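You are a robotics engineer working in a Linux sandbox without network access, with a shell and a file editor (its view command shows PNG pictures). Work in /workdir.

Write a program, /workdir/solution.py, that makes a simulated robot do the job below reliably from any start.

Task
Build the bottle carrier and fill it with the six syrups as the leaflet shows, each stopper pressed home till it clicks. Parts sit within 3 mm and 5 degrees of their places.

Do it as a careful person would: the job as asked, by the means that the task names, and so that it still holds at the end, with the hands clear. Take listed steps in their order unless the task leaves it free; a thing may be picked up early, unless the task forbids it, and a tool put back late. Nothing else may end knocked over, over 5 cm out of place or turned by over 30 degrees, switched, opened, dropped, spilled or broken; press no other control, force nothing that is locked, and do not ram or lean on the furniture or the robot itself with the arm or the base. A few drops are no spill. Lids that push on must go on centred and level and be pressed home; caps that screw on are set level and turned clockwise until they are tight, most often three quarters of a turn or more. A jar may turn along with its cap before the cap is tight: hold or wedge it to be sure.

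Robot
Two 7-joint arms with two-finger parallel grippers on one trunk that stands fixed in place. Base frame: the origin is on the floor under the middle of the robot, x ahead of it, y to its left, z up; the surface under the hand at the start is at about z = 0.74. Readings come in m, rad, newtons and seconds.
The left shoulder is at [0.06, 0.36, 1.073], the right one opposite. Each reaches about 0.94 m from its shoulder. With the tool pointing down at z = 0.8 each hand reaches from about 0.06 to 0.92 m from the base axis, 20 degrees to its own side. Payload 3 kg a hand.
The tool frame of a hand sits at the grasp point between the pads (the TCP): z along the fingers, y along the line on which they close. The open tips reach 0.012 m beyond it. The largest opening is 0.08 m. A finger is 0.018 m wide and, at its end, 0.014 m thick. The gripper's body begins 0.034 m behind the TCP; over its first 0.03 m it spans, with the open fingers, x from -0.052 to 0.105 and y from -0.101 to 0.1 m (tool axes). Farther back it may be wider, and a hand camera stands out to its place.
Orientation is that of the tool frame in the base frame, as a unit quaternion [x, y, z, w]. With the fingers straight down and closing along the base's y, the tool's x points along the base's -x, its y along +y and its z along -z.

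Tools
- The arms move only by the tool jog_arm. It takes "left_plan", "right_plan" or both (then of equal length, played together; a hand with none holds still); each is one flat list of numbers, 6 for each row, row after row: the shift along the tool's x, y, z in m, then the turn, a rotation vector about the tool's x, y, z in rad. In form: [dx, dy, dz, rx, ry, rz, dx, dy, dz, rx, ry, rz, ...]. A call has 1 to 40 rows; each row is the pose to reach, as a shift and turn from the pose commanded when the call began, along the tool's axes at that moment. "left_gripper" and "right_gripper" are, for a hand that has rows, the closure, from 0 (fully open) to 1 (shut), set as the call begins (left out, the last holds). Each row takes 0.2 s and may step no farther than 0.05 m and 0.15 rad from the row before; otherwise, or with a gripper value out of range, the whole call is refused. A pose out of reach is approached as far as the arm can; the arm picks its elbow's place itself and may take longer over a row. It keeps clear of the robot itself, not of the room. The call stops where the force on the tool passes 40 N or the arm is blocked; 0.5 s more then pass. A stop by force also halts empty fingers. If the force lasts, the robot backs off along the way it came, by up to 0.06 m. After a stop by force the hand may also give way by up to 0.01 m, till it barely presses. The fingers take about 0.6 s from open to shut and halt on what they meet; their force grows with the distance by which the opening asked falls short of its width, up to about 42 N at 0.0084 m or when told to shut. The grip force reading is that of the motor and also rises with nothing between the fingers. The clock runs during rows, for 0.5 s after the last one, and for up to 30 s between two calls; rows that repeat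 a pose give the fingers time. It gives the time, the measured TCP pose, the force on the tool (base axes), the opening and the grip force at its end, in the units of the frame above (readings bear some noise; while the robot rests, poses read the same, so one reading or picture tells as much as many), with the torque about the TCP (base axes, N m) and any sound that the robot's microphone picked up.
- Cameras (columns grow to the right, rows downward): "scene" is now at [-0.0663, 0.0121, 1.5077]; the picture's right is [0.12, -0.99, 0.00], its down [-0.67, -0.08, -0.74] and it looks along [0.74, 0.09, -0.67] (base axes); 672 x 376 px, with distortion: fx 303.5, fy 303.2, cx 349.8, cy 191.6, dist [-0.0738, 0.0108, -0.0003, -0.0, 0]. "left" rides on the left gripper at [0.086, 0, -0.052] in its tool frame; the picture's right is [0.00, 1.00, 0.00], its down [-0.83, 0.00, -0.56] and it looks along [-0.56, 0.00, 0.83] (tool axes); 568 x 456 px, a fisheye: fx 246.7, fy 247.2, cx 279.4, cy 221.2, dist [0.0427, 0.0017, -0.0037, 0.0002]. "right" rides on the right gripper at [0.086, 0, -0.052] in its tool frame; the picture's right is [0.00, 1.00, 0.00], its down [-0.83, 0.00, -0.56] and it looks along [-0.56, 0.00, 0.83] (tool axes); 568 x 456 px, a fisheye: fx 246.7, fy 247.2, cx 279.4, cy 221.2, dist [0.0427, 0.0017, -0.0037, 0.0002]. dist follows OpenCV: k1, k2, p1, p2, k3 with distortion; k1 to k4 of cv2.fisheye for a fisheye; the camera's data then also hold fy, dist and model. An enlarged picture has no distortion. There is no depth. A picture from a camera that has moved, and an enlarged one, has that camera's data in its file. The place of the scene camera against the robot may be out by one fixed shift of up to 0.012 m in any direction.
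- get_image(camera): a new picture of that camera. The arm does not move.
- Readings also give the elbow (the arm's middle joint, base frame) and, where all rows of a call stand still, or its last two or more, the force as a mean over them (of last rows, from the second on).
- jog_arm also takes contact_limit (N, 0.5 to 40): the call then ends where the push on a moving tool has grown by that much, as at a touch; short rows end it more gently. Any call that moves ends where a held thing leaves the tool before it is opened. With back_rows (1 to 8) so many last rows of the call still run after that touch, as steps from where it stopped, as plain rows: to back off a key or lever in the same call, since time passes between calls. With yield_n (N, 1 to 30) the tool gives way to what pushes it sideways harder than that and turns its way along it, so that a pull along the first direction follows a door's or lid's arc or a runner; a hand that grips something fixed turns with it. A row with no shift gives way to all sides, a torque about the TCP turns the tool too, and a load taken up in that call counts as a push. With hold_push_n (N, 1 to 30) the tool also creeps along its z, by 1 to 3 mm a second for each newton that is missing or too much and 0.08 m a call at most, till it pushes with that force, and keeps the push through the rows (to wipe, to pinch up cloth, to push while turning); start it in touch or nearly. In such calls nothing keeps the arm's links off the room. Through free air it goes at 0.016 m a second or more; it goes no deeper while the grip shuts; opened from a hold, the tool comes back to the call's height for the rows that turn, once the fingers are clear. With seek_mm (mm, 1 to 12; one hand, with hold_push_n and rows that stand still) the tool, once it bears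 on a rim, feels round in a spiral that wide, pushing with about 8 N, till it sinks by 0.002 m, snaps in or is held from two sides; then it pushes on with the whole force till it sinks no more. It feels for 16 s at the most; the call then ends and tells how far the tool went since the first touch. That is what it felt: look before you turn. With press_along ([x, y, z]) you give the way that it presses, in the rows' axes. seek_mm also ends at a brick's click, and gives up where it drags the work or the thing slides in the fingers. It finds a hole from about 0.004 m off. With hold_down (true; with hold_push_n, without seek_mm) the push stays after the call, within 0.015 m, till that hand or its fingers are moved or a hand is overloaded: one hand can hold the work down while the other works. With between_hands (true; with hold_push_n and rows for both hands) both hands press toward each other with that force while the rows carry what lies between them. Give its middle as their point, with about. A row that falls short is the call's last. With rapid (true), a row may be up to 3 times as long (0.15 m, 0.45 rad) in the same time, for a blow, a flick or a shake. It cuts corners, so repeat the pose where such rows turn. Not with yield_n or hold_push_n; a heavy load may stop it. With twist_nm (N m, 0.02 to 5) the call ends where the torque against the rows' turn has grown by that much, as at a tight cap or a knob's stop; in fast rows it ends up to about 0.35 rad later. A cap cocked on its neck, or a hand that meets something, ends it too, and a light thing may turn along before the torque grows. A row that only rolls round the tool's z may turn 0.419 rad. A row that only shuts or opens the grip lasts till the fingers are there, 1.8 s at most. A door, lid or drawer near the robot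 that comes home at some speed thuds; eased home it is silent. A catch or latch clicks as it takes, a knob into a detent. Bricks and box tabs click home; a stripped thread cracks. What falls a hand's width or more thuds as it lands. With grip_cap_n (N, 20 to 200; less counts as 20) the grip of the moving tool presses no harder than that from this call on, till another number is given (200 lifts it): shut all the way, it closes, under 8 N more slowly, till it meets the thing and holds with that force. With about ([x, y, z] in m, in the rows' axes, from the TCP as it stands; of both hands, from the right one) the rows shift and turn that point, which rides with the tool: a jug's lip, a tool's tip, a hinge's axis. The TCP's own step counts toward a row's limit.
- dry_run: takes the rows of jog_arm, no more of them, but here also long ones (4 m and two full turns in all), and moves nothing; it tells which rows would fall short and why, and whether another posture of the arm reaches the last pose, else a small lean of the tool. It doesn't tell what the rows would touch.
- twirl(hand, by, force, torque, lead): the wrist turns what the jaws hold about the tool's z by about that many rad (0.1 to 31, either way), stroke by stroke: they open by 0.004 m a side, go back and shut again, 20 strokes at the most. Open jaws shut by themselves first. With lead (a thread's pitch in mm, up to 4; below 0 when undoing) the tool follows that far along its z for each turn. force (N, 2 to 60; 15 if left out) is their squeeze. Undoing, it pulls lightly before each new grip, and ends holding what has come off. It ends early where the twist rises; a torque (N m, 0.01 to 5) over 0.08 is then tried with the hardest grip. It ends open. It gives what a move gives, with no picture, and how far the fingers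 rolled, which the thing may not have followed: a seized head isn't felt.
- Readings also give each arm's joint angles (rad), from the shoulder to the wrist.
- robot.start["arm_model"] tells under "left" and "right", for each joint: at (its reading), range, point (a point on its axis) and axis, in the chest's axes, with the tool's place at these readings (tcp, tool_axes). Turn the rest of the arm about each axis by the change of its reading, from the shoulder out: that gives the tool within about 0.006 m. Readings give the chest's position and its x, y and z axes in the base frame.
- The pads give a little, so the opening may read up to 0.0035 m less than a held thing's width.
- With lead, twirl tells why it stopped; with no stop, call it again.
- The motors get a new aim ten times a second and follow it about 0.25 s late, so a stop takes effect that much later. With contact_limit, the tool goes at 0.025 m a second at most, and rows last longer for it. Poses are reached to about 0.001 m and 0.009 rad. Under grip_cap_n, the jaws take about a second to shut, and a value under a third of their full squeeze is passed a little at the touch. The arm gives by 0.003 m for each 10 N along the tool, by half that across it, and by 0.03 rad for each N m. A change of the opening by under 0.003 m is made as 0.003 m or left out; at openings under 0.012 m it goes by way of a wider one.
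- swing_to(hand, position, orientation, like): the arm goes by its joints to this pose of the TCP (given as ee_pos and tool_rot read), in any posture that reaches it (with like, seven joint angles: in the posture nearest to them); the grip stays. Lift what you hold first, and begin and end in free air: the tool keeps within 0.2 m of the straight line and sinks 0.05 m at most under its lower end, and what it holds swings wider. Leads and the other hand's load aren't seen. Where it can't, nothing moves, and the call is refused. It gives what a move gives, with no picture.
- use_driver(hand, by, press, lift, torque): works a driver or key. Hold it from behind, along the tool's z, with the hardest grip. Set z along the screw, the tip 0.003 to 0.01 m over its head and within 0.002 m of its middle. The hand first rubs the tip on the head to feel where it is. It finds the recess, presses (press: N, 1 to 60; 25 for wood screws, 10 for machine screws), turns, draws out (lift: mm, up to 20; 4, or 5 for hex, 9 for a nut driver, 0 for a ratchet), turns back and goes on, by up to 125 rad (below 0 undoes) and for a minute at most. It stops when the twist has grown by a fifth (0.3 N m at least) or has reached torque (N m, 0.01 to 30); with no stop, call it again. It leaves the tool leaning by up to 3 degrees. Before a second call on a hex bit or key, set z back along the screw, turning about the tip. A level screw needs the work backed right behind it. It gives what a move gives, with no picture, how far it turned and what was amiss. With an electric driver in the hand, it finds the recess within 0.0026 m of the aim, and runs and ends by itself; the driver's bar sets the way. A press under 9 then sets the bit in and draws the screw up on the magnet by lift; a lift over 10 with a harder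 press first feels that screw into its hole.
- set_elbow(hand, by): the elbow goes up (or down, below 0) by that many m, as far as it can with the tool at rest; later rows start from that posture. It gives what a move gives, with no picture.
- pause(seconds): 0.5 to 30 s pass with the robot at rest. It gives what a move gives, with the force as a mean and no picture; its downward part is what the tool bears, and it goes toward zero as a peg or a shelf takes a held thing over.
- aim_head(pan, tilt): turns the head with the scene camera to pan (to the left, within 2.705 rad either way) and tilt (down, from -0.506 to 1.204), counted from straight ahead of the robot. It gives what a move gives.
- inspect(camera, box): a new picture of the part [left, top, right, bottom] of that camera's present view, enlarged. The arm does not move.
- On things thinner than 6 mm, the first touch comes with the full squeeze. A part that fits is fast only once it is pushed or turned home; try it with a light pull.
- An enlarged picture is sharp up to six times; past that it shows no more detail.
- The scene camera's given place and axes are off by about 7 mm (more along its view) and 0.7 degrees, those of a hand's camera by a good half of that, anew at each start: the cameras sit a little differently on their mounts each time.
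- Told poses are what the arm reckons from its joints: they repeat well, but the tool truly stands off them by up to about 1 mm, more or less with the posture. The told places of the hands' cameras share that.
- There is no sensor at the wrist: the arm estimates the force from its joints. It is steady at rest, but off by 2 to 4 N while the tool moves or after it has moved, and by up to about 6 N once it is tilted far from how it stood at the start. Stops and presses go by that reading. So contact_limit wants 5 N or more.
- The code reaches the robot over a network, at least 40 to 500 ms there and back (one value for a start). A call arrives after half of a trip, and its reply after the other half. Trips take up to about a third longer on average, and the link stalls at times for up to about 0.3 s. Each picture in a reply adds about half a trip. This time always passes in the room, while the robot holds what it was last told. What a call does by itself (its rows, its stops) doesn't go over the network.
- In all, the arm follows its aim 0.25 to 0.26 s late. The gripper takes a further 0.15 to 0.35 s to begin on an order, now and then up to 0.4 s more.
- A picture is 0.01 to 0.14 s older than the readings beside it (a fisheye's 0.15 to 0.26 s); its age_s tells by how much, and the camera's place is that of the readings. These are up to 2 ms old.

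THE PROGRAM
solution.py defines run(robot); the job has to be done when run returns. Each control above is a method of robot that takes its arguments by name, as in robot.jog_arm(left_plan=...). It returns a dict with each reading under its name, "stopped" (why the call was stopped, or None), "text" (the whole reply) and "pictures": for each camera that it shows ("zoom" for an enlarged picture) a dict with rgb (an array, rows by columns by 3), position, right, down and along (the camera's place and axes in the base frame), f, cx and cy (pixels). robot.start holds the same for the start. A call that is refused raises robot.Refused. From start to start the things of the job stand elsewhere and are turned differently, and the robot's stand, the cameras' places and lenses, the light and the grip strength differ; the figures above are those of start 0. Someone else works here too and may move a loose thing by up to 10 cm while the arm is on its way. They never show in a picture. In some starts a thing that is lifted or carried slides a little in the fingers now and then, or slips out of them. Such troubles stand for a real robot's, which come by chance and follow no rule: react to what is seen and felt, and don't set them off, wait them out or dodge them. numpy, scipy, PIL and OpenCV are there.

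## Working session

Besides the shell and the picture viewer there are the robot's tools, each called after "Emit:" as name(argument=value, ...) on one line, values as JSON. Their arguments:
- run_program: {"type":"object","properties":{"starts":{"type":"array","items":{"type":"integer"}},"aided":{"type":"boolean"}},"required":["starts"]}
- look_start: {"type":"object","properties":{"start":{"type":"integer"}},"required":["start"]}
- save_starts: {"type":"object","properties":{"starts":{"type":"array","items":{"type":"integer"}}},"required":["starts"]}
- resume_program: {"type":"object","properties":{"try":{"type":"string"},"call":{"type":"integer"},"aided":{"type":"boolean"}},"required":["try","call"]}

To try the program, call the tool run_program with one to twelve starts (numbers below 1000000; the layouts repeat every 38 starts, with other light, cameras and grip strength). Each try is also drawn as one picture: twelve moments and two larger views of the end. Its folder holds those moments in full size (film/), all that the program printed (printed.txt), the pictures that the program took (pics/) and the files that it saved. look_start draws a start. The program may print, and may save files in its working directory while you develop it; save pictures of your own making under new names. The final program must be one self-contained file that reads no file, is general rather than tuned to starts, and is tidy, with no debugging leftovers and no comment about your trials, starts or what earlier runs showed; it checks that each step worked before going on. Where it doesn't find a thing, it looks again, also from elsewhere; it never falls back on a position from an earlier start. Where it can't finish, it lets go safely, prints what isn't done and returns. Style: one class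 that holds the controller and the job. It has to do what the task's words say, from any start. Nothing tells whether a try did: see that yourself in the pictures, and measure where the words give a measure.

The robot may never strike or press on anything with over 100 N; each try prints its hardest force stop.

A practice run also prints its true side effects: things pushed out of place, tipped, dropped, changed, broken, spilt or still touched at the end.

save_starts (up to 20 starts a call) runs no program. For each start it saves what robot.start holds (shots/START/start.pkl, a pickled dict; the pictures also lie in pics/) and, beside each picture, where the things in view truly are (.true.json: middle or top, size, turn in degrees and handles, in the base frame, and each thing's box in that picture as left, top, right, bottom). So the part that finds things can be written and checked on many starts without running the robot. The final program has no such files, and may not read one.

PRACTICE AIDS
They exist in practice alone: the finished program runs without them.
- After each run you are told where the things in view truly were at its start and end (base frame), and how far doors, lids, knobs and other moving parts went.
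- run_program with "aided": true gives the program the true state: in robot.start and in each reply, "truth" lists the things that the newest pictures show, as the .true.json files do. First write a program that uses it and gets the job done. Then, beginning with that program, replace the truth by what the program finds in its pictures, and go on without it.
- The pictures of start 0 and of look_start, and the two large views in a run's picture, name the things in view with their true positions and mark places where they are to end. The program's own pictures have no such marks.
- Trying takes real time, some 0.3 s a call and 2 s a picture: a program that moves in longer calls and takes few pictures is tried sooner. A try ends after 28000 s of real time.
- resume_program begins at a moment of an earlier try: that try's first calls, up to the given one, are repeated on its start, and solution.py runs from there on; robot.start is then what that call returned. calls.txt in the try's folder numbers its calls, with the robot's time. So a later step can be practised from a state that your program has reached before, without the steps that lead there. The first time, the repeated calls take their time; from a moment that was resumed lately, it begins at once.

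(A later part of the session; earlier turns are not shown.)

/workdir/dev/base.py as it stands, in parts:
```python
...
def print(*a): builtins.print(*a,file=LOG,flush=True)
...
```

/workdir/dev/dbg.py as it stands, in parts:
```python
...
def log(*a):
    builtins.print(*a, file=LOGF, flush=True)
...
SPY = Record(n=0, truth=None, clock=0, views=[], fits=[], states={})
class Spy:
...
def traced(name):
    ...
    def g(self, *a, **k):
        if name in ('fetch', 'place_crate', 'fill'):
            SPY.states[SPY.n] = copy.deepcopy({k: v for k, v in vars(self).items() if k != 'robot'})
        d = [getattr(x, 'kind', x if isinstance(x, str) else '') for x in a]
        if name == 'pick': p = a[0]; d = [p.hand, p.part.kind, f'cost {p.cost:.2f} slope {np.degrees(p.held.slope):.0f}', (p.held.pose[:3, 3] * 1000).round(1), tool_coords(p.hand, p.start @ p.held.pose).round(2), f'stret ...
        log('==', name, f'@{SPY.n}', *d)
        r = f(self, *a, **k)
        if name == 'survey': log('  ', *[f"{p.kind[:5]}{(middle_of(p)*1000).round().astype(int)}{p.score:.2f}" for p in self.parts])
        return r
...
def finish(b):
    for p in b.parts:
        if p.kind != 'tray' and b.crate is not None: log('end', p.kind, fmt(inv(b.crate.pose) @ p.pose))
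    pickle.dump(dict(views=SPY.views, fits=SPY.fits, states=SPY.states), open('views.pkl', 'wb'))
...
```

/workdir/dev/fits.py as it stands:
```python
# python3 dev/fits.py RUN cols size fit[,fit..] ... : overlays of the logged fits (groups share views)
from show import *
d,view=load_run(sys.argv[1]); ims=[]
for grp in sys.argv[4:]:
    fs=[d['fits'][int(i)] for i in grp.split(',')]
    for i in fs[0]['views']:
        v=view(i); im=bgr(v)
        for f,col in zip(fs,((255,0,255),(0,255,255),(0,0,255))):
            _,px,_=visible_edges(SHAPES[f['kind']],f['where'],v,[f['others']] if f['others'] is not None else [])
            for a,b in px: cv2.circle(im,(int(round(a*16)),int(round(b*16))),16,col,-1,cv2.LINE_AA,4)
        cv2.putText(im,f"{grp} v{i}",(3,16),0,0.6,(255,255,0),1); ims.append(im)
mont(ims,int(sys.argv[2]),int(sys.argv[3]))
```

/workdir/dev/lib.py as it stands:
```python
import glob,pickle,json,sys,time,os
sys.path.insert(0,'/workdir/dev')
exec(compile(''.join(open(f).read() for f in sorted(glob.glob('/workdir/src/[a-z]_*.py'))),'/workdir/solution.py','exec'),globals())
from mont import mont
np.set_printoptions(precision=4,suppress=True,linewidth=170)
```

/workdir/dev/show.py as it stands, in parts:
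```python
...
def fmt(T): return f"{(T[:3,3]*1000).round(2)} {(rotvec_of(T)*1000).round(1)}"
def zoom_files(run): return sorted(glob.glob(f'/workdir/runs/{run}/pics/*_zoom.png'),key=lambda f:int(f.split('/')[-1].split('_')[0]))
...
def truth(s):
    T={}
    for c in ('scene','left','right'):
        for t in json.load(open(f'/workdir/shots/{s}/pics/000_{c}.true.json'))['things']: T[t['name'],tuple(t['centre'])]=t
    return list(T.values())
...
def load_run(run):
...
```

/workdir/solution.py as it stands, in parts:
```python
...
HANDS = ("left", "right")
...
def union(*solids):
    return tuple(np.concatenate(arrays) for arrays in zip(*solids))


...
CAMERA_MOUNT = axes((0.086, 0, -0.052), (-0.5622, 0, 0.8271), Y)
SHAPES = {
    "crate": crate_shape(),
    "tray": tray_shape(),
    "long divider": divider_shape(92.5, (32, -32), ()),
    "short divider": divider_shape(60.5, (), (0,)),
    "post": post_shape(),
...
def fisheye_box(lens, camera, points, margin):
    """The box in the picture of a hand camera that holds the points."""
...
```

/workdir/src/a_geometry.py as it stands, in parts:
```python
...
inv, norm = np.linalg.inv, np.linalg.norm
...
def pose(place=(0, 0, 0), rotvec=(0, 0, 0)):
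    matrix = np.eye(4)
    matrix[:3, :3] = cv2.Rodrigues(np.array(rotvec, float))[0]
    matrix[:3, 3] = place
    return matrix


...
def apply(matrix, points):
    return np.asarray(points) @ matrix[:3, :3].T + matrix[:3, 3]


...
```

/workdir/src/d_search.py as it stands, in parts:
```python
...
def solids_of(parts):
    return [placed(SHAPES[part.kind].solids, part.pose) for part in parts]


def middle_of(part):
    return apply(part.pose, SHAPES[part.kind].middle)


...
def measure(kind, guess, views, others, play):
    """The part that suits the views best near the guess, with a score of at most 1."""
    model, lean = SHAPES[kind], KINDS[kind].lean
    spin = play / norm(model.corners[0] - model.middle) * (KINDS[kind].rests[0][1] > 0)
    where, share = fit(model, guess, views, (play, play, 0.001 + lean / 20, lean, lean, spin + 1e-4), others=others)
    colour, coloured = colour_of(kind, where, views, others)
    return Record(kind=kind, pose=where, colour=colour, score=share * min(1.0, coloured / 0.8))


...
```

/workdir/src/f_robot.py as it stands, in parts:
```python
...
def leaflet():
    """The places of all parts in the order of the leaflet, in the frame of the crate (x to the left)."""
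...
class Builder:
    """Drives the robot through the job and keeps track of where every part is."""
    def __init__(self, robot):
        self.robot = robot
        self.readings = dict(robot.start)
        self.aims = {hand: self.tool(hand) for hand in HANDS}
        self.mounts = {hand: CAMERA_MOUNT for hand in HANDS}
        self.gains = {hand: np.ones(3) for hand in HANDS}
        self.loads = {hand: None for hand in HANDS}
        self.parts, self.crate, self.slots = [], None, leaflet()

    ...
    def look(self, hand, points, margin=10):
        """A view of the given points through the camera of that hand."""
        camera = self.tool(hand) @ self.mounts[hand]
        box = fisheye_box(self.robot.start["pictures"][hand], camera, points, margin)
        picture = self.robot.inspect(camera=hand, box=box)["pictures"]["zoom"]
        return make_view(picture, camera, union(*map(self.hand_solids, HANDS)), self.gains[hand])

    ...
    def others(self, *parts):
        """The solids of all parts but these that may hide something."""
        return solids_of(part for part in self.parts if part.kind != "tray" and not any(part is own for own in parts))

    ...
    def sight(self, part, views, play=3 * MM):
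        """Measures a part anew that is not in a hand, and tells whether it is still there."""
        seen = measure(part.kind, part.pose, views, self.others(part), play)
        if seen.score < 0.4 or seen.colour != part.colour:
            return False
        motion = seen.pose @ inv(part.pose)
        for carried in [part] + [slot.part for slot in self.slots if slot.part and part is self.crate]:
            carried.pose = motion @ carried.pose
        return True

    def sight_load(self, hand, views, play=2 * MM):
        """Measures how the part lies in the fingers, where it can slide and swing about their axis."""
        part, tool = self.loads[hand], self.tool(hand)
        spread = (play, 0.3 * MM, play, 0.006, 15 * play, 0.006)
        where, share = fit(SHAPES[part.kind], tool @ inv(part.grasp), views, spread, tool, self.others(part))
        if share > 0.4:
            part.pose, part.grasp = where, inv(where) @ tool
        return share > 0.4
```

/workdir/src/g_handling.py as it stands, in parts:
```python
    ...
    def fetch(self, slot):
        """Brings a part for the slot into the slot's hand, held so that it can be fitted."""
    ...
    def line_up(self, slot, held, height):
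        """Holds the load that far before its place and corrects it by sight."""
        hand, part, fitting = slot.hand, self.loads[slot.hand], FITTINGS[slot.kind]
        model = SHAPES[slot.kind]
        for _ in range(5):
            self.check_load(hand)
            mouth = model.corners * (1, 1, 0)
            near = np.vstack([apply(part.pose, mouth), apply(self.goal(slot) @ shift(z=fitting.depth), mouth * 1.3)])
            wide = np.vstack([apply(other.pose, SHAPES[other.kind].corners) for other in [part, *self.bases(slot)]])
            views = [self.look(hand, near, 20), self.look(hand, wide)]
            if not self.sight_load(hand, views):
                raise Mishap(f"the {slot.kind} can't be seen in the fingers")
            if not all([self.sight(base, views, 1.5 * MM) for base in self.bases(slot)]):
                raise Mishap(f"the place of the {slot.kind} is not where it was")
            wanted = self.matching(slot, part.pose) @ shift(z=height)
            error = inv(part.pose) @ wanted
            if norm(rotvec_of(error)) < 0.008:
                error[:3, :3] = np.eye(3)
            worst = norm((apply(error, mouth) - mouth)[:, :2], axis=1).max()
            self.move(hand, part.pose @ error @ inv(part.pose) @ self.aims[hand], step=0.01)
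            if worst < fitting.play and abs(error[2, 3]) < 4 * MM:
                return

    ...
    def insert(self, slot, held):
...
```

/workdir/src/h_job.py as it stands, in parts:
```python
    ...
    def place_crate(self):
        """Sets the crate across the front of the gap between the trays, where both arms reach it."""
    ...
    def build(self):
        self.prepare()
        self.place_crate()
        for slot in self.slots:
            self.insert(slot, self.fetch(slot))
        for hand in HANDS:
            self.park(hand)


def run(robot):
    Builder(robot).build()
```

View /tmp/a.png

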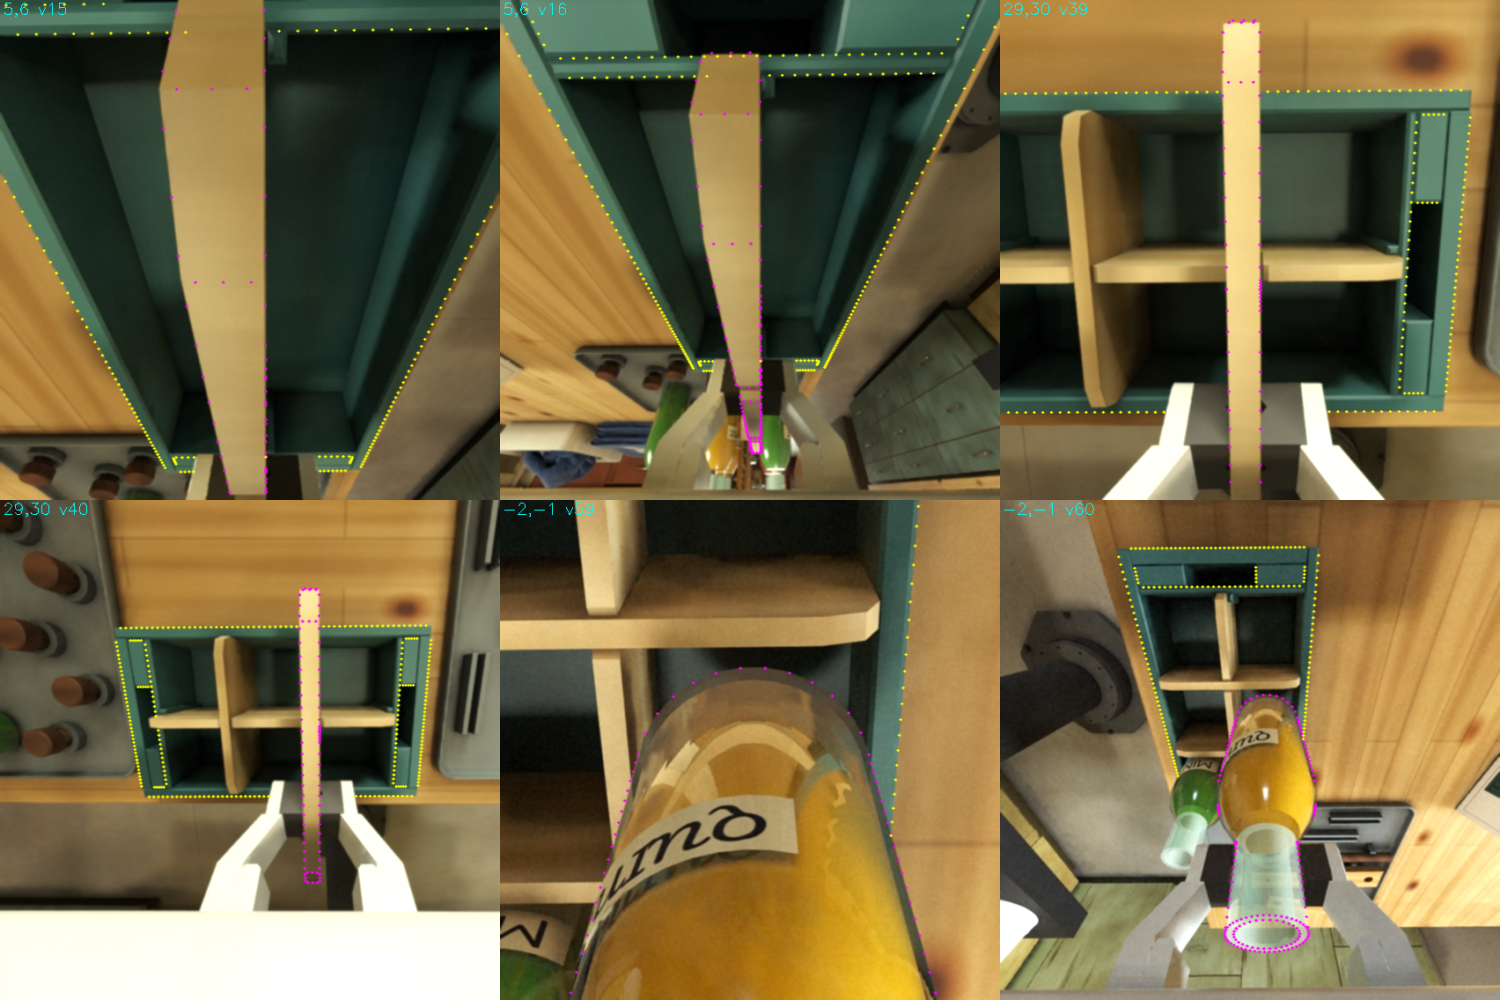

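```bash
cd /workdir && cat runs/010_start0/pics/046_zoom.json | head -c 900; echo; sed -n '44,52p' runs/010_start0/calls.txt | cut -c1-330; cat > dev/t.py <<'E'
from show import *
d,view=load_run('10'); F=zoom_files('010_start0')
for i,(v,f) in enumerate(zip(d['views'],F)):
    if not 10<i<34: continue
    j=json.load(open(f[:-3]+'json')); C=np.eye(4); C[:3,:3]=np.array([j['right'],j['down'],j['along']]).T; C[:3,3]=j['position']
    print(i,v['call'],fmt(inv(v['camera'])@C),j.get('age_s'))
E
python3 dev/t.py
```

```text
44 105.2 s jog_arm
45 105.3 s inspect
46 105.4 s inspect
47 106.8 s jog_arm
48 106.9 s inspect
49 107.0 s inspect
50 108.3 s jog_arm
51 108.3 s inspect
52 108.5 s inspect
11 36 [-0.12 -3.34 -2.28] [ 6.7 -4.6 -4.1] 0.234
12 39 [-3.8  -2.81 -4.56] [ 0.8  6.8 -3.4] 0.228
13 45 [-3.71 -3.7  -5.22] [-1.6  6.7 -4.2] 0.234
14 46 [-3.71 -3.77 -5.29] [-1.5  6.8 -3.9] 0.227
15 48 [-3.6  -3.57 -4.79] [-1.5  6.7 -4.1] 0.241
16 49 [-3.61 -3.64 -4.72] [-1.5  6.7 -4. ] 0.244
17 51 [-3.71 -3.56 -5.21] [-1.3  6.9 -3.9] 0.222
18 52 [-3.71 -3.56 -5.21] [-1.3  6.9 -3.8] 0.225
19 54 [-3.65 -3.57 -5.28] [-0.1  6.  -4.9] 0.24
20 55 [-3.75 -3.57 -5.28] [-0.1  5.9 -5. ] 0.243
21 57 [-3.56 -4.   -4.91] [-2.6  6.3 -4.2] 0.248
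22 58 [-3.56 -4.   -4.91] [-2.6  6.3 -4.2] 0.251
23 66 [-3.76 -3.82 -4.96] [-0.8  6.9 -2.9] 0.245
24 68 [-3.6  -2.93 -4.5 ] [-0.   6.4 -3.5] 0.227
25 74 [-3.6  -3.19 -4.34] [-0.9  5.2 -3.4] 0.222
26 75 [-3.7  -3.19 -4.34] [-0.9  5.2 -3.3] 0.249
27 77 [-3.56 -3.18 -4.62] [-0.7  7.6 -3.3] 0.25
28 78 [-3.56 -3.12 -4.55] [-0.7  7.5 -3.2] 0.243
29 86 [-3.39 -3.08 -4.55] [-0.4  6.8 -3.5] 0.235
30 89 [-2.66 -3.56 -4.81] [-1.1  4.6 -4.9] 0.235
31 95 [-2.92 -3.42 -5.22] [ 0.4  6.1 -2.7] 0.248
32 96 [-2.92 -3.26 -5.5 ] [ 0.3  6.1 -2.6] 0.241
33 98 [-2.84 -3.6  -4.63] [-1.9  5.  -5.4] 0.222cat: runs/010_start0/pics/046_zoom.json: No such file or directory
```

```bash
cd /workdir && python3 - <<'E'
import re
def sub(f,a,b,n=1):
    s=open(f).read(); assert s.count(a)>=1,(f,a); open(f,'w').write(s.replace(a,b) if n==0 else s.replace(a,b,n))
sub('src/d_search.py','''    return Record(kind=kind, pose=where, colour=colour, score=share * min(1.0, coloured / 0.8))''',
'''    return Record(kind=kind, pose=where, colour=colour, share=share, score=share * min(1.0, coloured / 0.8))''')
sub('src/f_robot.py','''        if seen.score < 0.4 or seen.colour != part.colour:''','''        if seen.share < 0.55 or (part is not self.crate and (seen.score < 0.3 or seen.colour != part.colour)):''')
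sub('src/f_robot.py','''        box = fisheye_box(self.robot.start["pictures"][hand], camera, points, margin)''','''        box = fisheye_box(self.lenses[hand], camera, points, margin)''')
sub('src/f_robot.py','''        self.mounts = {hand: CAMERA_MOUNT for hand in HANDS}
''','''        self.lenses = robot.start["pictures"]
        self.mounts = {hand: CAMERA_MOUNT for hand in HANDS}
''')
sub('src/f_robot.py','''        """The solids of all parts but these that may hide something."""
        return solids_of(part for part in self.parts if part.kind != "tray" and not any(part is own for own in parts))''',
'''        """The solids of all parts but these and the loads that may hide something."""
        skipped = [id(part) for part in (*parts, *self.loads.values())]
        return solids_of(part for part in self.parts if part.kind != "tray" and id(part) not in skipped)''')
sub('src/f_robot.py','''            part.pose, part.grasp = where, inv(where) @ tool
''','''            part.pose, part.grasp = where, inv(where) @ tool
        for view in views:
            view.hands = union(view.hands, *solids_of([part]))
''')
sub('src/g_handling.py','''        model = SHAPES[slot.kind]
''','''        model, views = SHAPES[slot.kind], []
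''')
sub('src/g_handling.py','''            views = [self.look(hand, near, 20), self.look(hand, wide)]
            if not self.sight_load(hand, views):''','''            views = views[-2:] + [self.look(hand, near, 20), self.look(hand, wide)]
            if not self.sight_load(hand, views[-2:]):''')
E
cat > dev/res.py <<'E'
# python3 dev/res.py RUN CALL [code] : builds solution.py that goes on from the state saved at that call
import sys,pickle,base64,glob,os,subprocess,json,zlib
sys.path.insert(0,'/workdir/dev')
from show import *
run=sys.argv[1]
if '_' not in run: run=os.path.basename(sorted(glob.glob(f'/workdir/runs/{int(run):03d}_*'))[0])
d=pickle.load(open(f'/workdir/runs/{run}/views.pkl','rb'))
if len(sys.argv)<3: print({k:sum(s.part is not None for s in v['slots']) for k,v in d['states'].items()}); sys.exit()
st=d['states'][int(sys.argv[2])]
if 'lenses' not in st: st['lenses']=pickle.load(open(f"/workdir/shots/{run.split('start')[1]}/start.pkl",'rb'))['pictures']
st['lenses']={h:{k:(np.zeros(v.shape,np.uint8) if k=='rgb' else v) for k,v in st['lenses'][h].items()} for h in HANDS}
st['readings'].pop('pictures',None)
open('/workdir/dev/_res.py','w').write(f'''
import base64, zlib
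def run(robot):
    b = Builder.__new__(Builder); vars(b).update(pickle.loads(zlib.decompress(base64.b64decode({base64.b64encode(zlib.compress(pickle.dumps(st)))!r}))))
    b.robot = Spy(robot); SPY.n = {sys.argv[2]}
    for s, t in zip(b.slots, leaflet()):
        for k, v in vars(t).items():
            if k not in ('on', 'part'): setattr(s, k, v)
    try:
        {sys.argv[3] if len(sys.argv)>3 else 'b.go_on()'}
    except Exception: log(traceback.format_exc()); builtins.print(traceback.format_exc()[-300:])
    finish(b)
''')
subprocess.run(['/workdir/build.sh','dev/dbg.py','dev/_res.py']); print(run,sys.argv[2])
E
python3 - <<'E'
s=open('/workdir/src/h_job.py').read()
s=s.replace('''        self.place_crate()
        for slot in self.slots:
            self.insert(slot, self.fetch(slot))
''','''        self.place_crate()
        self.go_on()

    def go_on(self):
        for slot in self.slots:
            if not slot.part:
                self.insert(slot, self.fetch(slot))
''')
open('/workdir/src/h_job.py','w').write(s)
s=open('/workdir/dev/dbg.py').read()
s=s.replace("copy.deepcopy({k: v for k, v in vars(self).items() if k != 'robot'})","copy.deepcopy({k: v for k, v in vars(self).items() if k not in ('robot', 'lenses')}); SPY.states[SPY.n]['readings'].pop('pictures', None); SPY.states[SPY.n]['lenses'] = self.lenses")
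open('/workdir/dev/dbg.py','w').write(s)
E
python3 dev/res.py 10; python3 dev/res.py 10 161
```

```text
{23: 0, 36: 0, 66: 1, 86: 2, 116: 3, 141: 4, 161: 5}
1286 solution.py
010_start0 161
```

Emit:
resume_program(try="010_start0", call=161)

```text
start 0: the program ran to its end; ended at 782 s after 328 calls; force stops 0; side effects: carrier peg is still touched; picture: runs/011_start0/film.png
truly, at the start (base frame, m): carrier crate middle [0.8, 0.142, 0.77], turned 68.0 degrees; handle post middle [0.77, -0.184, 0.762], turned 0.0 degrees; locking peg middle [0.61, -0.169, 0.761], turned -90.0 degrees; short divider middle [0.662, -0.041, 0.78], turned 0.0 degrees; handle post middle [0.797, -0.29, 0.762], turned 167.0 degrees; locking peg middle [0.611, -0.254, 0.761], turned -90.0 degrees; short divider middle [0.818, -0.041, 0.78], turned 0.0 degrees; long divider middle [0.77, -0.081, 0.78], turned 0.0 degrees; handle rod middle [0.77, -0.122, 0.764], turned 0.0 degrees; raspberry syrup bottle middle [0.62, 0.555, 0.826], turned -90.0 degrees; raspberry syrup bottle middle [0.8, 0.555, 0.826], turned -90.0 degrees; quince syrup bottle middle [0.71, 0.555, 0.826], turned -90.0 degrees; quince syrup bottle middle [0.71, 0.46, 0.826], turned -90.0 degrees; mint syrup bottle middle [0.8, 0.46, 0.826], turned -90.0 degrees; mint syrup bottle middle [0.62, 0.46, 0.826], turned -90.0 degrees; cork stopper middle [0.615, 0.385, 0.758], turned -90.0 degrees
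truly, at the end (base frame, m): carrier crate middle [0.647, 0.147, 0.77], turned 91.0 degrees; handle post middle [0.646, 0.231, 0.917], turned -89.0 degrees; locking peg middle [0.637, -0.072, 1.076], turned 90.0 degrees; short divider middle [0.647, 0.18, 0.784], turned 1.0 degrees; handle post middle [0.648, 0.044, 0.868], turned 90.0 degrees; locking peg middle [0.611, -0.254, 0.761], turned -90.0 degrees; short divider middle [0.647, 0.116, 0.784], turned 1.0 degrees; long divider middle [0.647, 0.148, 0.784], turned 91.0 degrees; handle rod middle [0.77, -0.122, 0.764], turned 0.0 degrees; raspberry syrup bottle middle [0.678, 0.212, 0.83], turned -158.0 degrees; raspberry syrup bottle middle [0.615, 0.21, 0.83], turned -180.0 degrees; quince syrup bottle middle [0.615, 0.147, 0.83], turned -135.0 degrees; quince syrup bottle middle [0.679, 0.147, 0.83], turned -135.0 degrees; mint syrup bottle middle [0.616, 0.082, 0.83], turned -158.0 degrees; mint syrup bottle middle [0.681, 0.083, 0.83], turned -136.0 degrees; cork stopper middle [0.681, 0.083, 0.913], turned -114.0 degrees
.insert(slot, self.fetch(slot))
    ~~~~~~~~~~~^^^^^^^^^^^^^^^^^^^^^^^^
  File "solution.py", line 1259, in g
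    r = f(self, *a, **k)
  File "solution.py", line 1152, in insert
    raise Mishap(f"the place of the {slot.kind} is out of reach")
<run_path>.Mishap: the place of the peg is out of reach
```

```bash
cd /workdir && cat > dev/lg.sh <<'E'
#!/bin/bash
# dev/lg.sh RUN from_call to_call : part of a log
f=$(ls -d /workdir/runs/$1*/ | head -1)log.txt
awk -v a=$2 -v b=$3 '/^#/{n=substr($1,2)+0} n>=a && n<=b' $f | grep -v '^ *File\|\^\^\|~~\|^end' | sed 's/  */ /g; s/ t[0-9.]* / /; s/\[ /[/g' | cut -c1-${4:-230}
E
chmod +x dev/lg.sh; grep -n '^== ' runs/011_start0/log.txt | grep 'fetch\|hand_over' | cut -d' ' -f2- | tr '\n' ';'; echo; grep '^seen\|^height' runs/011_start0/log.txt | cut -c1-60 | paste - -
```

```text
fetch @161 bottle;fetch @184 bottle;fetch @204 bottle;fetch @224 bottle;fetch @244 stopper;fetch @274 stopper;fetch @305 stopper;fetch @329 stopper;fetch @359 stopper;fetch @380 stopper;fetch @404 post;hand_over @413 right  ;fetch @440 post;fetch @471 peg;hand_over @478 right  ;
height -0.0002583147792351026	seen True [ 0.2 0.2 -0.1][ 1. 5. -0.]
height -0.0005669932291171298	seen True [ 0.3 -1. -0.4][-2. -4. -0.]
height 0.00043705506193425503	seen True [0.3 0.3 0.6][ 2. -8. 0.]
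height -0.00029597373873269106	seen True [ 0.8 0.4 -0.8][-1. 0. 0.]
height -0.000612752528575844	seen True [-0.6 -0.4 -0.4][ 8. -10.  0.]
height -0.0009511968252765568	seen True [-0.5 -0.4 -0.7][ 9. -9. 0.]
height -0.0009119605226793892	seen True [ 0.  0.4 -0.1][ 4. 16. -0.]
height -0.0008161566456672542	seen True [-0.1 -0.5 -1.2][ -2. -14. -0.]
height -1.563975255991501e-05	seen True [0.2 0.6 0.3][-5. 8. 0.]
height -0.0027690855175336315	seen True [-0.7 -0.4 -0.8][ 0. 4. -0.]
height 0.0505139809660915	seen False [-0.5 1.1 50.4][ 3. 1. -1.]
height -0.0014555094596959695	seen True [ 0.8 -0. -1.1][-3. -3. 2.]
```

View /workdir/runs/011_start0/film/11.png

```text
The path /workdir/runs/011_start0/film/11.png does not exist. Please provide a valid path.
```

```bash
cd /workdir && ls runs/011_start0/film; dev/lg.sh 011 244 273 200; echo ...; dev/lg.sh 011 396 403 200
```

```text
00_0s.png
01_24s.png
02_77s.png
03_105s.png
04_134s.png
05_192s.png
06_245s.png
07_344s.png
08_429s.png
09_530s.png
10_728s.png
11_782s.png
#245 l n15 [0.6146 0.3846 0.8233] F[0.2 -0.1 -0.9] g47.9/0.1 {'g': 0.4}
 fit26 stopper 0.67 d[0.8 -0.4 -2.2][-3. 6. 0.]
#247 l n1 [0.6156 0.3846 0.8007] F[1.2 0.5 -0.7] g38.1/0.1 {'g': 0.53}
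#248 l n9 [0.6151 0.3843 0.7708] F[1.1 2.2 1.2] g38.1/0.0 {'cl': 8}
#249 l n5 [0.6151 0.3843 0.7707] F[1.5 1.9 1.3] g26.6/42.2 {'g': 1.0}
#250 l n5 [0.6155 0.3845 0.7912] F[0.6 1.6 0.5] g26.6/42.2 
== insert @250 stopper 
#251 l n18 [0.6783 0.0826 0.9611] F[0.1 1.8 -1.1] g26.6/42.5 
 fit27 stopper in hand 0.70 d[-0.3 0. -0.7][0. -6. 0.]
 fit28 bottle 0.92 d[0.1 0.2 -1.4][2. 1. 0.]
#254 l n3 [0.6795 0.0829 0.9431] F[-0.3 1.6 1.2] g26.6/41.7 
 fit29 stopper in hand 0.69 d[-0.1 0. 0.1][0. 2. 0.]
 fit30 bottle 0.82 d[-0.1 -0. -0. ][0. 1. 0.]
#257 l n2 [0.6795 0.083 0.9433] F[-0.5 1.5 1.7] g26.6/42.0 
 fit31 stopper in hand 0.71 d[-0. -0. 0.][-0. 0. 0.]
 fit32 bottle 0.79 d[-0.1 -0.3 -0. ][-1. 0. 0.]
#260 l n2 [0.6785 0.0842 0.9434] F[-0.6 1.6 0.7] g26.6/41.9 
 fit33 stopper in hand 0.69 d[0.1 -0. -0.1][-0. -0. -0.]
 fit34 bottle 0.85 d[0. -0. 0.][-0. -0. 0.]
#263 l n2 [0.6786 0.083 0.9431] F[0.0 1.6 0.9] g26.6/42.1 
 fit35 stopper in hand 0.70 d[0. -0. -0.][-0. -1. -0.]
 fit36 bottle 0.89 d[0. 0.2 -0.1][1. 1. -0.]
#266 l n2 [0.6793 0.0831 0.9429] F[-0.3 0.7 0.5] g26.6/41.4 
#267 l n8 [0.6796 0.083 0.935] F[-0.2 0.7 1.3] g26.6/41.3 {'cl': 9}
#268 l n3 [0.6795 0.0829 0.9288] F[-0.4 0.4 1.0] g26.6/42.2 {'cl': 9}
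#269 l n6 [0.6798 0.0829 0.9255] F[-0.8 1.0 4.5] g26.6/42.3 {'cl': 9}
#270 l n21 [0.6817 0.0818 0.9243] F[-5.6 2.9 26.8] g26.6/42.0 {'cl': 28} heard: snap
height -0.000612752528575844
#271 l n2 [0.6806 0.0822 0.9242] F[-2.9 1.7 12.9] g26.6/41.6 
#272 l n5 [0.6806 0.0823 0.9242] F[-1.3 0.9 1.0] g36.7/0.0 {'g': 0.54}
#273 l n4 [0.6791 0.0826 0.9524] F[-1.0 1.6 0.4] g36.7/0.1 
 fit37 stopper 0.70 d[-0.8 0.6 0.3][13. 24. -0.]
seen True [-0.6 -0.4 -0.4][8. -10. 0.]
== fetch @274 stopper
== pick @274 left stopper cost 0.00 slope 90 [0. 0. 27.5] [0.71 0.38 0.77 0.01 0. -1.18] stretch 0.574
...
#396 l n2 [0.6137 0.2109 0.947] F[1.4 0.7 -0.1] g26.6/42.6 
#397 l n8 [0.6145 0.2109 0.9396] F[-0.1 0.6 1.0] g26.6/41.6 {'cl': 9}
#398 l n3 [0.6144 0.2107 0.9335] F[-0.7 0.1 0.7] g26.6/42.0 {'cl': 9}
#399 l n6 [0.6143 0.21 0.9292] F[-1.5 1.3 5.4] g26.6/42.1 {'cl': 9}
#400 l n21 [0.6163 0.2091 0.9264] F[-4.9 1.8 28.9] g26.6/41.9 {'cl': 28} heard: snap
height -0.0027690855175336315
#401 l n2 [0.6147 0.2098 0.9261] F[-0.5 0.3 8.9] g26.6/41.7 
#402 l n5 [0.6146 0.2098 0.9261] F[-0.3 1.1 1.3] g36.7/0.0 {'g': 0.54}
#403 l n4 [0.6205 0.1958 0.9531] F[-0.8 1.5 0.4] g36.7/0.1 
 fit83 stopper 0.63 d[-0.4 0.5 2.3][-2. 9. -0.]
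seen True [-0.7 -0.4 -0.8][0. 4. -0.]
== fetch @404 post
== pick @404 right post cost 3.06 slope 0 [-6.8 0. 120. ] [0.77 -0.18 0.77 -0. 0. 0. ] stretch 0.651
```

```bash
cd /workdir && dev/lg.sh 011 404 500 190
```

```text
#405 l n17 [0.448 0.4983 1.1015] F[0.4 0.4 0.4] g36.7/0.0 
#406 l n2 [0.449 0.499 1.1008] F[0.3 0.7 0.4] g36.7/0.1 
#407 r n15 [0.7686 -0.1842 0.817] F[1.2 -0.6 -0.1] g70.0/0.1 {'g': 0.12}
#408 r n2 [0.7698 -0.1849 0.8184] F[0.6 0.0 -0.6] g70.0/0.0 
 fit84 post 0.94 d[0.3 0.1 -0. ][5. -3. -0.]
#410 r n1 [0.7695 -0.1842 0.7984] F[1.0 -0.2 0.6] g59.8/0.0 {'g': 0.25}
#411 r n9 [0.7697 -0.1844 0.768] F[1.0 -0.2 -0.3] g59.8/0.0 {'cl': 8}
#412 r n5 [0.7697 -0.1845 0.7679] F[0.7 0.0 -0.1] g49.3/42.1 {'g': 1.0}
#413 r n5 [0.77 -0.1844 0.7881] F[0.9 -1.5 -0.1] g49.3/41.7 
== hand_over @413 right 
#414 r n29 [0.6359 -0.0739 0.9598] F[-4.2 0.5 2.0] g49.3/42.2 
 fit85 post in hand 0.95 d[-0.6 -0.4 -0.3][-1. -4. 4.]
#416 l n28 [0.638 0.0121 1.0417] F[1.3 -0.4 0.9] g69.6/0.2 {'g': 0.12}
#417 l n2 [0.6373 0.0121 1.0415] F[1.5 -0.7 0.6] g69.6/0.2 
 fit86 post in hand 0.89 d[1.8 0.4 -0.2][4. -1. -1.]
#419 l n1 [0.6367 -0.0243 1.0403] F[3.8 -0.9 1.1] g69.6/0.1 
#420 l n8 [0.637 -0.0483 1.0405] F[2.6 -0.8 0.5] g69.6/0.0 {'cl': 8}
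#421 l n5 [0.636 -0.0491 1.0399] F[2.2 -0.1 0.8] g49.7/42.0 {'g': 1.0}
#422 r n5 [0.6358 -0.0736 0.9597] F[-4.5 0.1 2.4] g70.3/0.0 {'g': 0.12}
#423 r n4 [0.6349 -0.1324 0.97] F[-3.9 1.7 3.0] g70.3/0.1 
#424 r n27 [0.45 -0.4992 1.1005] F[0.2 0.1 0.3] g70.3/0.0 
== insert @424 post 
#425 l n22 [0.6444 0.2556 1.0253] F[2.1 -1.5 -1.7] g49.7/41.9 
 fit87 post in hand 0.88 d[0.4 0.1 -0.1][-4. -1. 1.]
 fit88 crate 0.80 d[0.7 0.8 -1. ][5. 1. -0.]
#428 l n3 [0.6456 0.2557 1.0078] F[3.1 -2.1 -1.3] g49.7/42.3 
 fit89 post in hand 0.91 d[0.1 0. -0.1][0. -0. -1.]
 fit90 crate 0.85 d[-0.2 -0. -0.6][1. 0. 0.]
#431 l n2 [0.6455 0.2557 1.0079] F[3.0 -2.1 -1.2] g49.7/42.7 
 fit91 post in hand 0.90 d[-0. 0. 0.][0. 0. 0.]
 fit92 crate 0.71 d[-0.1 0.1 -0.1][2. -0. -1.]
#434 l n2 [0.6457 0.2547 1.0068] F[3.8 -1.7 -0.7] g49.7/41.7 
#435 l n8 [0.6463 0.2546 1.003] F[3.9 -1.4 7.4] g49.7/41.4 {'cl': 9}
#436 l n15 [0.6467 0.2549 1.0029] F[3.5 -2.3 -0.1] g49.7/42.0 {'cl': 9} stopped in row 3 (left hand): the force on the tool changed by as much as was asked; the commanded pose now lies on th
height 0.0505139809660915
#437 l n2 [0.6458 0.2547 1.0028] F[3.7 -2.4 -0.1] g49.7/42.0 
#438 l n5 [0.6459 0.2548 1.0027] F[3.4 -2.8 -0.2] g59.5/0.1 {'g': 0.25}
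#439 l n4 [0.6454 0.2873 1.0148] F[3.7 -1.1 -0.2] g59.5/0.1 
 fit93 post 0.42 d[-4.9 -1.1 -0.1][-44. -53. 2.]
seen False [-0.5 1.1 50.4][3. 1. -1.]
== fetch @440 post
== pick @440 right post cost 1.13 slope 14 [-8.6 0. 205. ] [0.71 -0.27 0.77 -0.06 -0.23 -0.23] stretch 0.542
#441 l n28 [0.449 0.4994 1.1008] F[-0.2 0.7 0.6] g59.5/0.1 
#442 r n13 [0.7124 -0.2711 0.8194] F[0.8 -1.3 -0.1] g70.3/0.2 {'g': 0.12}
 fit94 post 0.89 d[1.4 0.7 0.5][-7. -7. 3.]
#444 r n1 [0.7139 -0.2705 0.7991] F[0.8 0.2 -0.6] g60.2/0.0 {'g': 0.25}
#445 r n9 [0.7141 -0.2708 0.7698] F[-0.3 1.1 1.0] g60.2/0.1 {'cl': 8}
#446 r n5 [0.714 -0.2705 0.7698] F[0.1 1.6 0.7] g49.7/41.9 {'g': 1.0}
#447 r n5 [0.714 -0.2703 0.7898] F[0.9 0.2 -0.9] g49.7/41.7 
== insert @447 post 
#448 r n40 [0.6477 0.0341 1.0232] F[-3.9 0.0 2.6] g49.7/41.8 
#449 r n1 [0.6476 0.034 1.0232] F[-3.8 -0.2 2.7] g49.7/41.9 
 fit95 post in hand 0.92 d[-1.1 0.1 -0.4][-5. 38. 5.]
 fit96 crate 0.93 d[0.6 -0.8 0.4][-8. 0. 2.]
#452 r n3 [0.6482 0.0347 1.0088] F[-3.9 -0.4 2.4] g49.7/42.4 
 fit97 post in hand 0.94 d[0.1 -0. -0.1][-1. -0. 0.]
 fit98 crate 0.79 d[0. 0.4 0.2][4. 0. -0.]
#455 r n2 [0.6482 0.0348 1.0089] F[-3.8 -0.4 2.5] g49.7/42.1 
 fit99 post in hand 0.93 d[-0. -0. -0.][-1. -0. 0.]
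 fit100 crate 0.90 d[-0. -0. 0.2][-2. 0. 0.]
#458 r n2 [0.6483 0.0337 1.0098] F[-3.5 0.8 2.5] g49.7/41.8 
 fit101 post in hand 0.94 d[-0. -0. 0.][-0. 0. -0.]
 fit102 crate 0.87 d[0. -0.1 -0.2][-2. 0. -0.]
#461 r n2 [0.6492 0.0359 1.0086] F[-3.1 -0.4 3.0] g49.7/41.8 
 fit103 post in hand 0.93 d[-0. -0. -0.][-1. -0. 0.]
 fit104 crate 0.79 d[0. -0.1 -0.2][-0. -0. 1.]
#464 r n2 [0.6482 0.036 1.0096] F[-4.2 0.4 3.2] g49.7/41.8 
#465 r n9 [0.6485 0.0361 1.0006] F[-3.7 0.6 2.1] g49.7/42.3 {'cl': 9}
#466 r n15 [0.6482 0.0359 0.9581] F[-3.3 0.1 1.9] g49.7/42.3 {'cl': 9}
#467 r n6 [0.6486 0.0363 0.9526] F[-4.6 0.4 4.6] g49.7/41.9 {'cl': 9}
height -0.0014555094596959695
#468 r n2 [0.6484 0.0361 0.9536] F[-4.4 0.1 2.0] g49.7/42.4 
#469 r n5 [0.6484 0.0361 0.9537] F[-4.4 0.2 2.6] g59.5/0.1 {'g': 0.25}
#470 r n4 [0.649 0.0018 0.9641] F[-3.4 0.2 2.5] g59.5/0.0 
 fit105 post 0.84 d[-0.1 -0. -0.7][3. -4. -5.]
seen True [0.8 -0. -1.1][-3. -3. 2.]
== fetch @471 peg
== pick @471 right peg cost 3.06 slope 0 [2. 0. 8.] [0.61 -0.15 0.76 -0.02 -0. 1.59] stretch 0.511
#472 r n32 [0.6177 -0.1195 0.8427] F[-0.2 0.1 0.6] g27.6/0.0 {'g': 0.65}
#473 r n10 [0.6092 -0.1543 0.8087] F[1.4 0.3 0.7] g27.6/0.0 {'g': 0.65}
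 fit106 peg 0.85 d[0.4 0.7 1. ][31. 0. -18.]
#475 r n1 [0.6097 -0.1532 0.7897] F[-0.1 -0.3 0.9] g17.5/0.1 {'g': 0.77}
#476 r n9 [0.61 -0.1532 0.76] F[0.5 -0.3 0.5] g17.5/0.2 {'cl': 8}
#477 r n5 [0.61 -0.1532 0.76] F[0.6 -0.3 0.5] g6.6/42.1 {'g': 1.0}
#478 r n5 [0.6101 -0.1532 0.7797] F[0.6 -0.3 -0.5] g6.6/42.0 
== hand_over @478 right 
#479 r n33 [0.6299 -0.0909 1.0055] F[-3.0 0.2 2.4] g6.6/42.3 
#480 r n10 [0.6363 -0.0737 1.0597] F[-3.4 0.8 2.2] g6.6/42.2 
 fit107 peg in hand 0.95 d[0.1 0. 0.7][0. 13. -0.]
#482 l n28 [0.6367 -0.0068 1.0917] F[2.5 -0.2 -1.2] g37.4/0.1 {'g': 0.52}
 fit108 peg in hand 0.92 d[-0.5 -0.2 1.1][-0. 2. 1.]
#484 l n1 [0.6363 -0.0415 1.0905] F[2.1 -1.9 0.2] g37.4/0.0 
#485 l n8 [0.6364 -0.0655 1.0906] F[2.6 0.5 0.3] g37.4/0.1 {'cl': 8}
#486 l n5 [0.6365 -0.066 1.0908] F[2.0 1.5 0.5] g16.8/42.2 {'g': 1.0}
#487 r n5 [0.6366 -0.0738 1.0594] F[-3.5 1.0 2.9] g27.6/0.0 {'g': 0.65}
#488 r n5 [0.6363 -0.131 1.0733] F[-4.3 1.3 2.3] g27.6/0.1 
#489 r n27 [0.4505 -0.4993 1.1002] F[0.6 1.0 0.2] g27.6/0.0 
== insert @489 peg 
Traceback (most recent call last):
<run_path>.Mishap: the place of the peg is out of reach
```

```bash
cd /workdir && sed -i "s/for i in fs\[0\]\['views'\]:/for i in fs[0]['views'][-2:]:/" dev/fits.py && python3 dev/fits.py 11 3 520 91,92 103,104 33,34
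```

```text
(no output)
```

View /tmp/a.png

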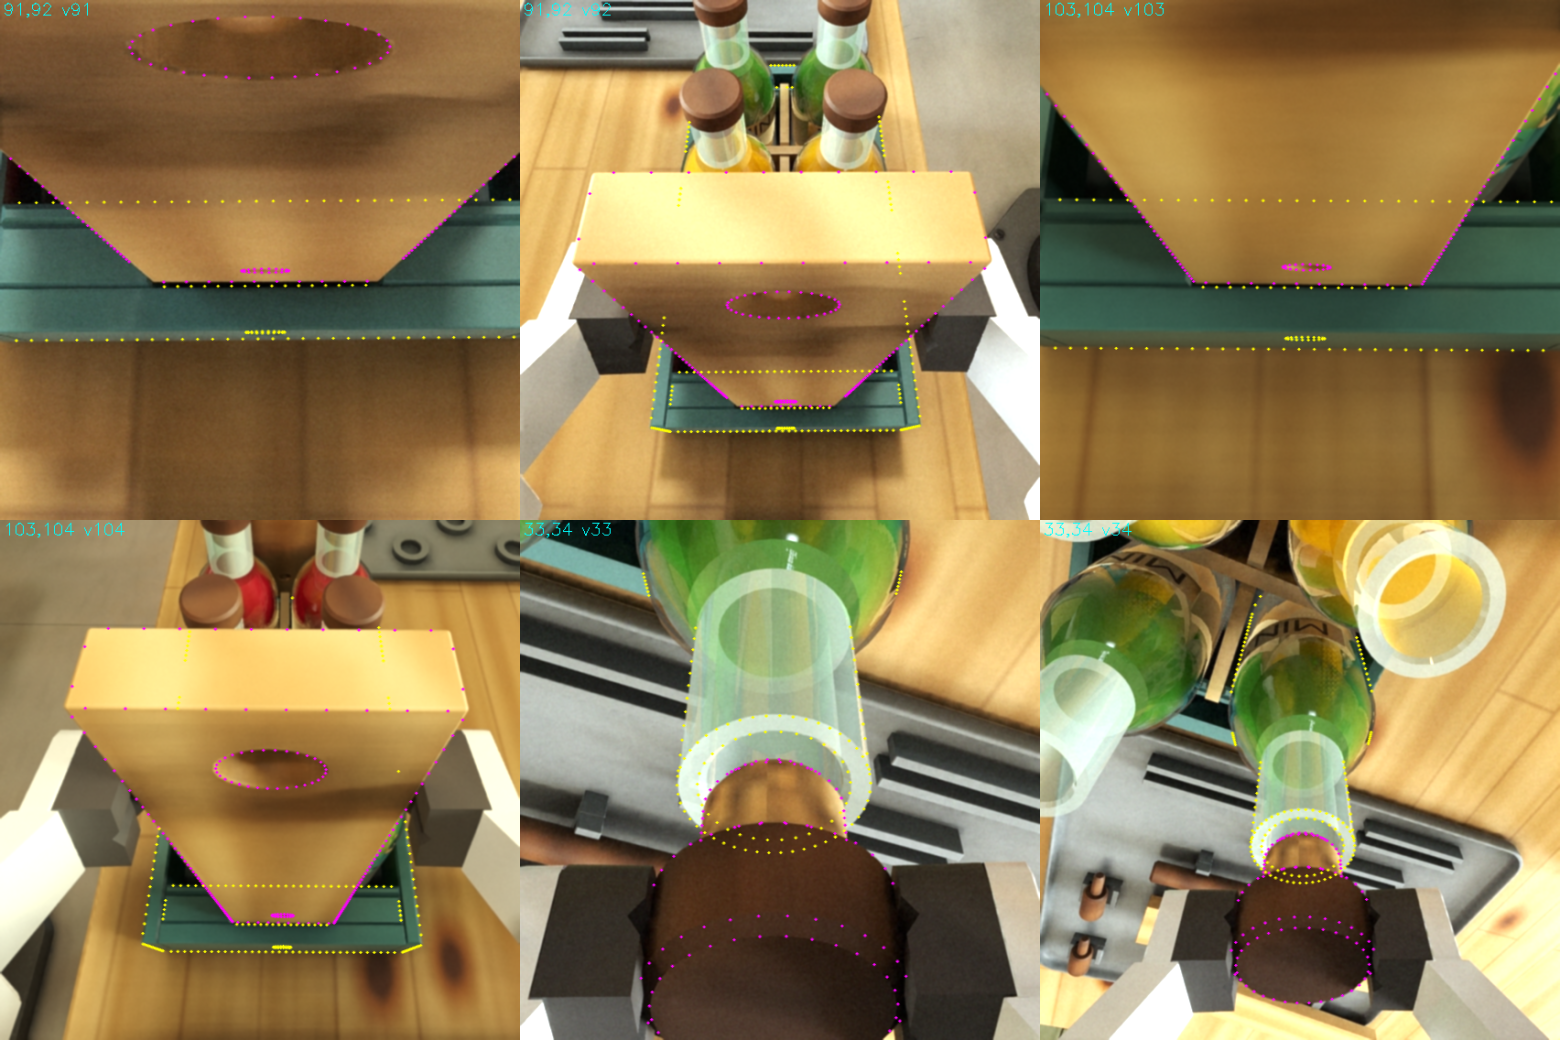

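```bash
cd /workdir && grep '^#436' runs/011_start0/log.txt | cut -c100-; cat > dev/t.py <<'E'
from show import *
d,_=load_run('11'); print([k for k in d['states'][274]['readings']])
for s in (0,2,3,6,8,10,15,19):
    parts=pickle.load(open(f'/workdir/dev/parts{s}.pkl','rb'))
    tr=[p for p in parts if p.kind=='tray']
    for p in parts:
        if p.kind=='post':
            c=apply(p.pose,SHAPES['post'].corners)
            print(s,(middle_of(p)*1000).round(),'z',p.pose[:3,2].round(2),'roll',np.degrees(np.arcsin(p.pose[2,1])).round(1),'low',(c[:,2].min()*1000).round(1),end=' | ')
    print((middle_of(min(tr,key=lambda t:t.pose[1,3]))*1000).round())
for s in range(20):
    print(s,[(t['centre'],t['yaw']) for t in truth(s) if 'post' in t['name']][1:],end=' ')
E
python3 dev/t.py
```

```text
ft hand): the force on the tool changed by as much as was asked; the commanded pose now lies on the row's line, as far along as the tool got
['stopped', 'text', 'clock', 'left_ee_pos', 'left_tool_rot', 'left_force', 'left_ft_torque', 'left_finger_gap', 'left_finger_force', 'left_joint angles', 'left_elbow', 'right_ee_pos', 'right_tool_rot', 'right_force', 'right_ft_torque', 'right_finger_gap', 'right_finger_force', 'right_joint angles', 'right_elbow', 'chest position', 'chest axes', 'head pan, tilt', 'arm_model', "left joints allow a turn about the tool's z of", 'left_mean force', 'right_mean force', "right joints allow a turn about the tool's z of", 'heard']
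0 [ 770. -185.  761.] z [ 1.  0. -0.] roll -0.4 low 754.9 | 0 [ 797. -291.  761.] z [-0.97  0.23  0.  ] roll -0.3 low 754.7 | [ 739. -162.  750.]
2 [ 768. -197.  763.] z [ 1.    0.05 -0.  ] roll 0.2 low 756.2 | 2 [ 779. -327.  759.] z [ 0.94 -0.33 -0.07] roll 10.2 low 739.5 | [ 737. -175.  748.]
3 [ 749. -211.  762.] z [ 1.    0.02 -0.  ] roll 0.4 low 755.2 | 3 [ 786. -323.  761.] z [-0.97  0.24  0.05] roll -11.4 low 743.7 | [ 719. -189.  748.]
6 [ 816. -270.  762.] z [ 1.   -0.06 -0.  ] roll 0.4 low 755.2 | 6 [ 864. -400.  756.] z [ 0.99 -0.12 -0.03] roll 22.8 low 738.0 | [ 788. -245.  749.]
8 [ 765. -253.  763.] z [ 1.    0.05 -0.  ] roll 0.1 low 756.5 | 8 [ 729. -434.  745.] z [-1.   -0.02  0.  ] roll -0.1 low 738.6 | [ 734. -230.  747.]
10 [ 819. -279.  761.] z [ 1. -0. -0.] roll -0.3 low 755.3 | 10 [ 710. -441.  745.] z [-1.    0.1   0.01] roll -0.1 low 738.1 | [ 790. -255.  747.]
15 [ 761. -308.  762.] z [ 1.   -0.03 -0.  ] roll -0.5 low 755.6 | 15 [ 793. -458.  758.] z [ 0.64 -0.77 -0.07] roll 2.9 low 741.8 | [ 731. -283.  750.]
19 [ 769. -221.  762.] z [ 1.    0.01 -0.  ] roll -0.1 low 755.3 | 19 [ 766. -361.  757.] z [0.9  0.43 0.07] roll 8.4 low 739.5 | [ 738. -198.  748.]
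0 [([0.797, -0.29, 0.762], 167.0)] 1 [([0.812, -0.418, 0.762], -6.0)] 2 [([0.779, -0.327, 0.758], -19.0)] 3 [([0.787, -0.324, 0.761], 166.0)] 4 [([0.835, -0.394, 0.761], 23.0)] 5 [([0.777, -0.343, 0.761], -4.0)] 6 [([0.865, -0.401, 0.758], -7.0)] 7 [([0.805, -0.354, 0.762], -3.0)] 8 [([0.729, -0.435, 0.746], -179.0)] 9 [([0.819, -0.289, 0.762], 180.0)] 10 [([0.711, -0.441, 0.746], 175.0)] 11 [([0.749, -0.403, 0.746], 172.0)] 12 [([0.843, -0.347, 0.76], -19.0)] 13 [([0.83, -0.273, 0.762], 163.0)] 14 [([0.827, -0.38, 0.755], -22.0)] 15 [([0.792, -0.458, 0.757], -51.0)] 16 [([0.763, -0.334, 0.762], -170.0)] 17 [([0.813, -0.329, 0.762], 12.0)] 18 [([0.758, -0.337, 0.762], 170.0)] 19 [([0.767, -0.361, 0.757], 25.0)] 
```

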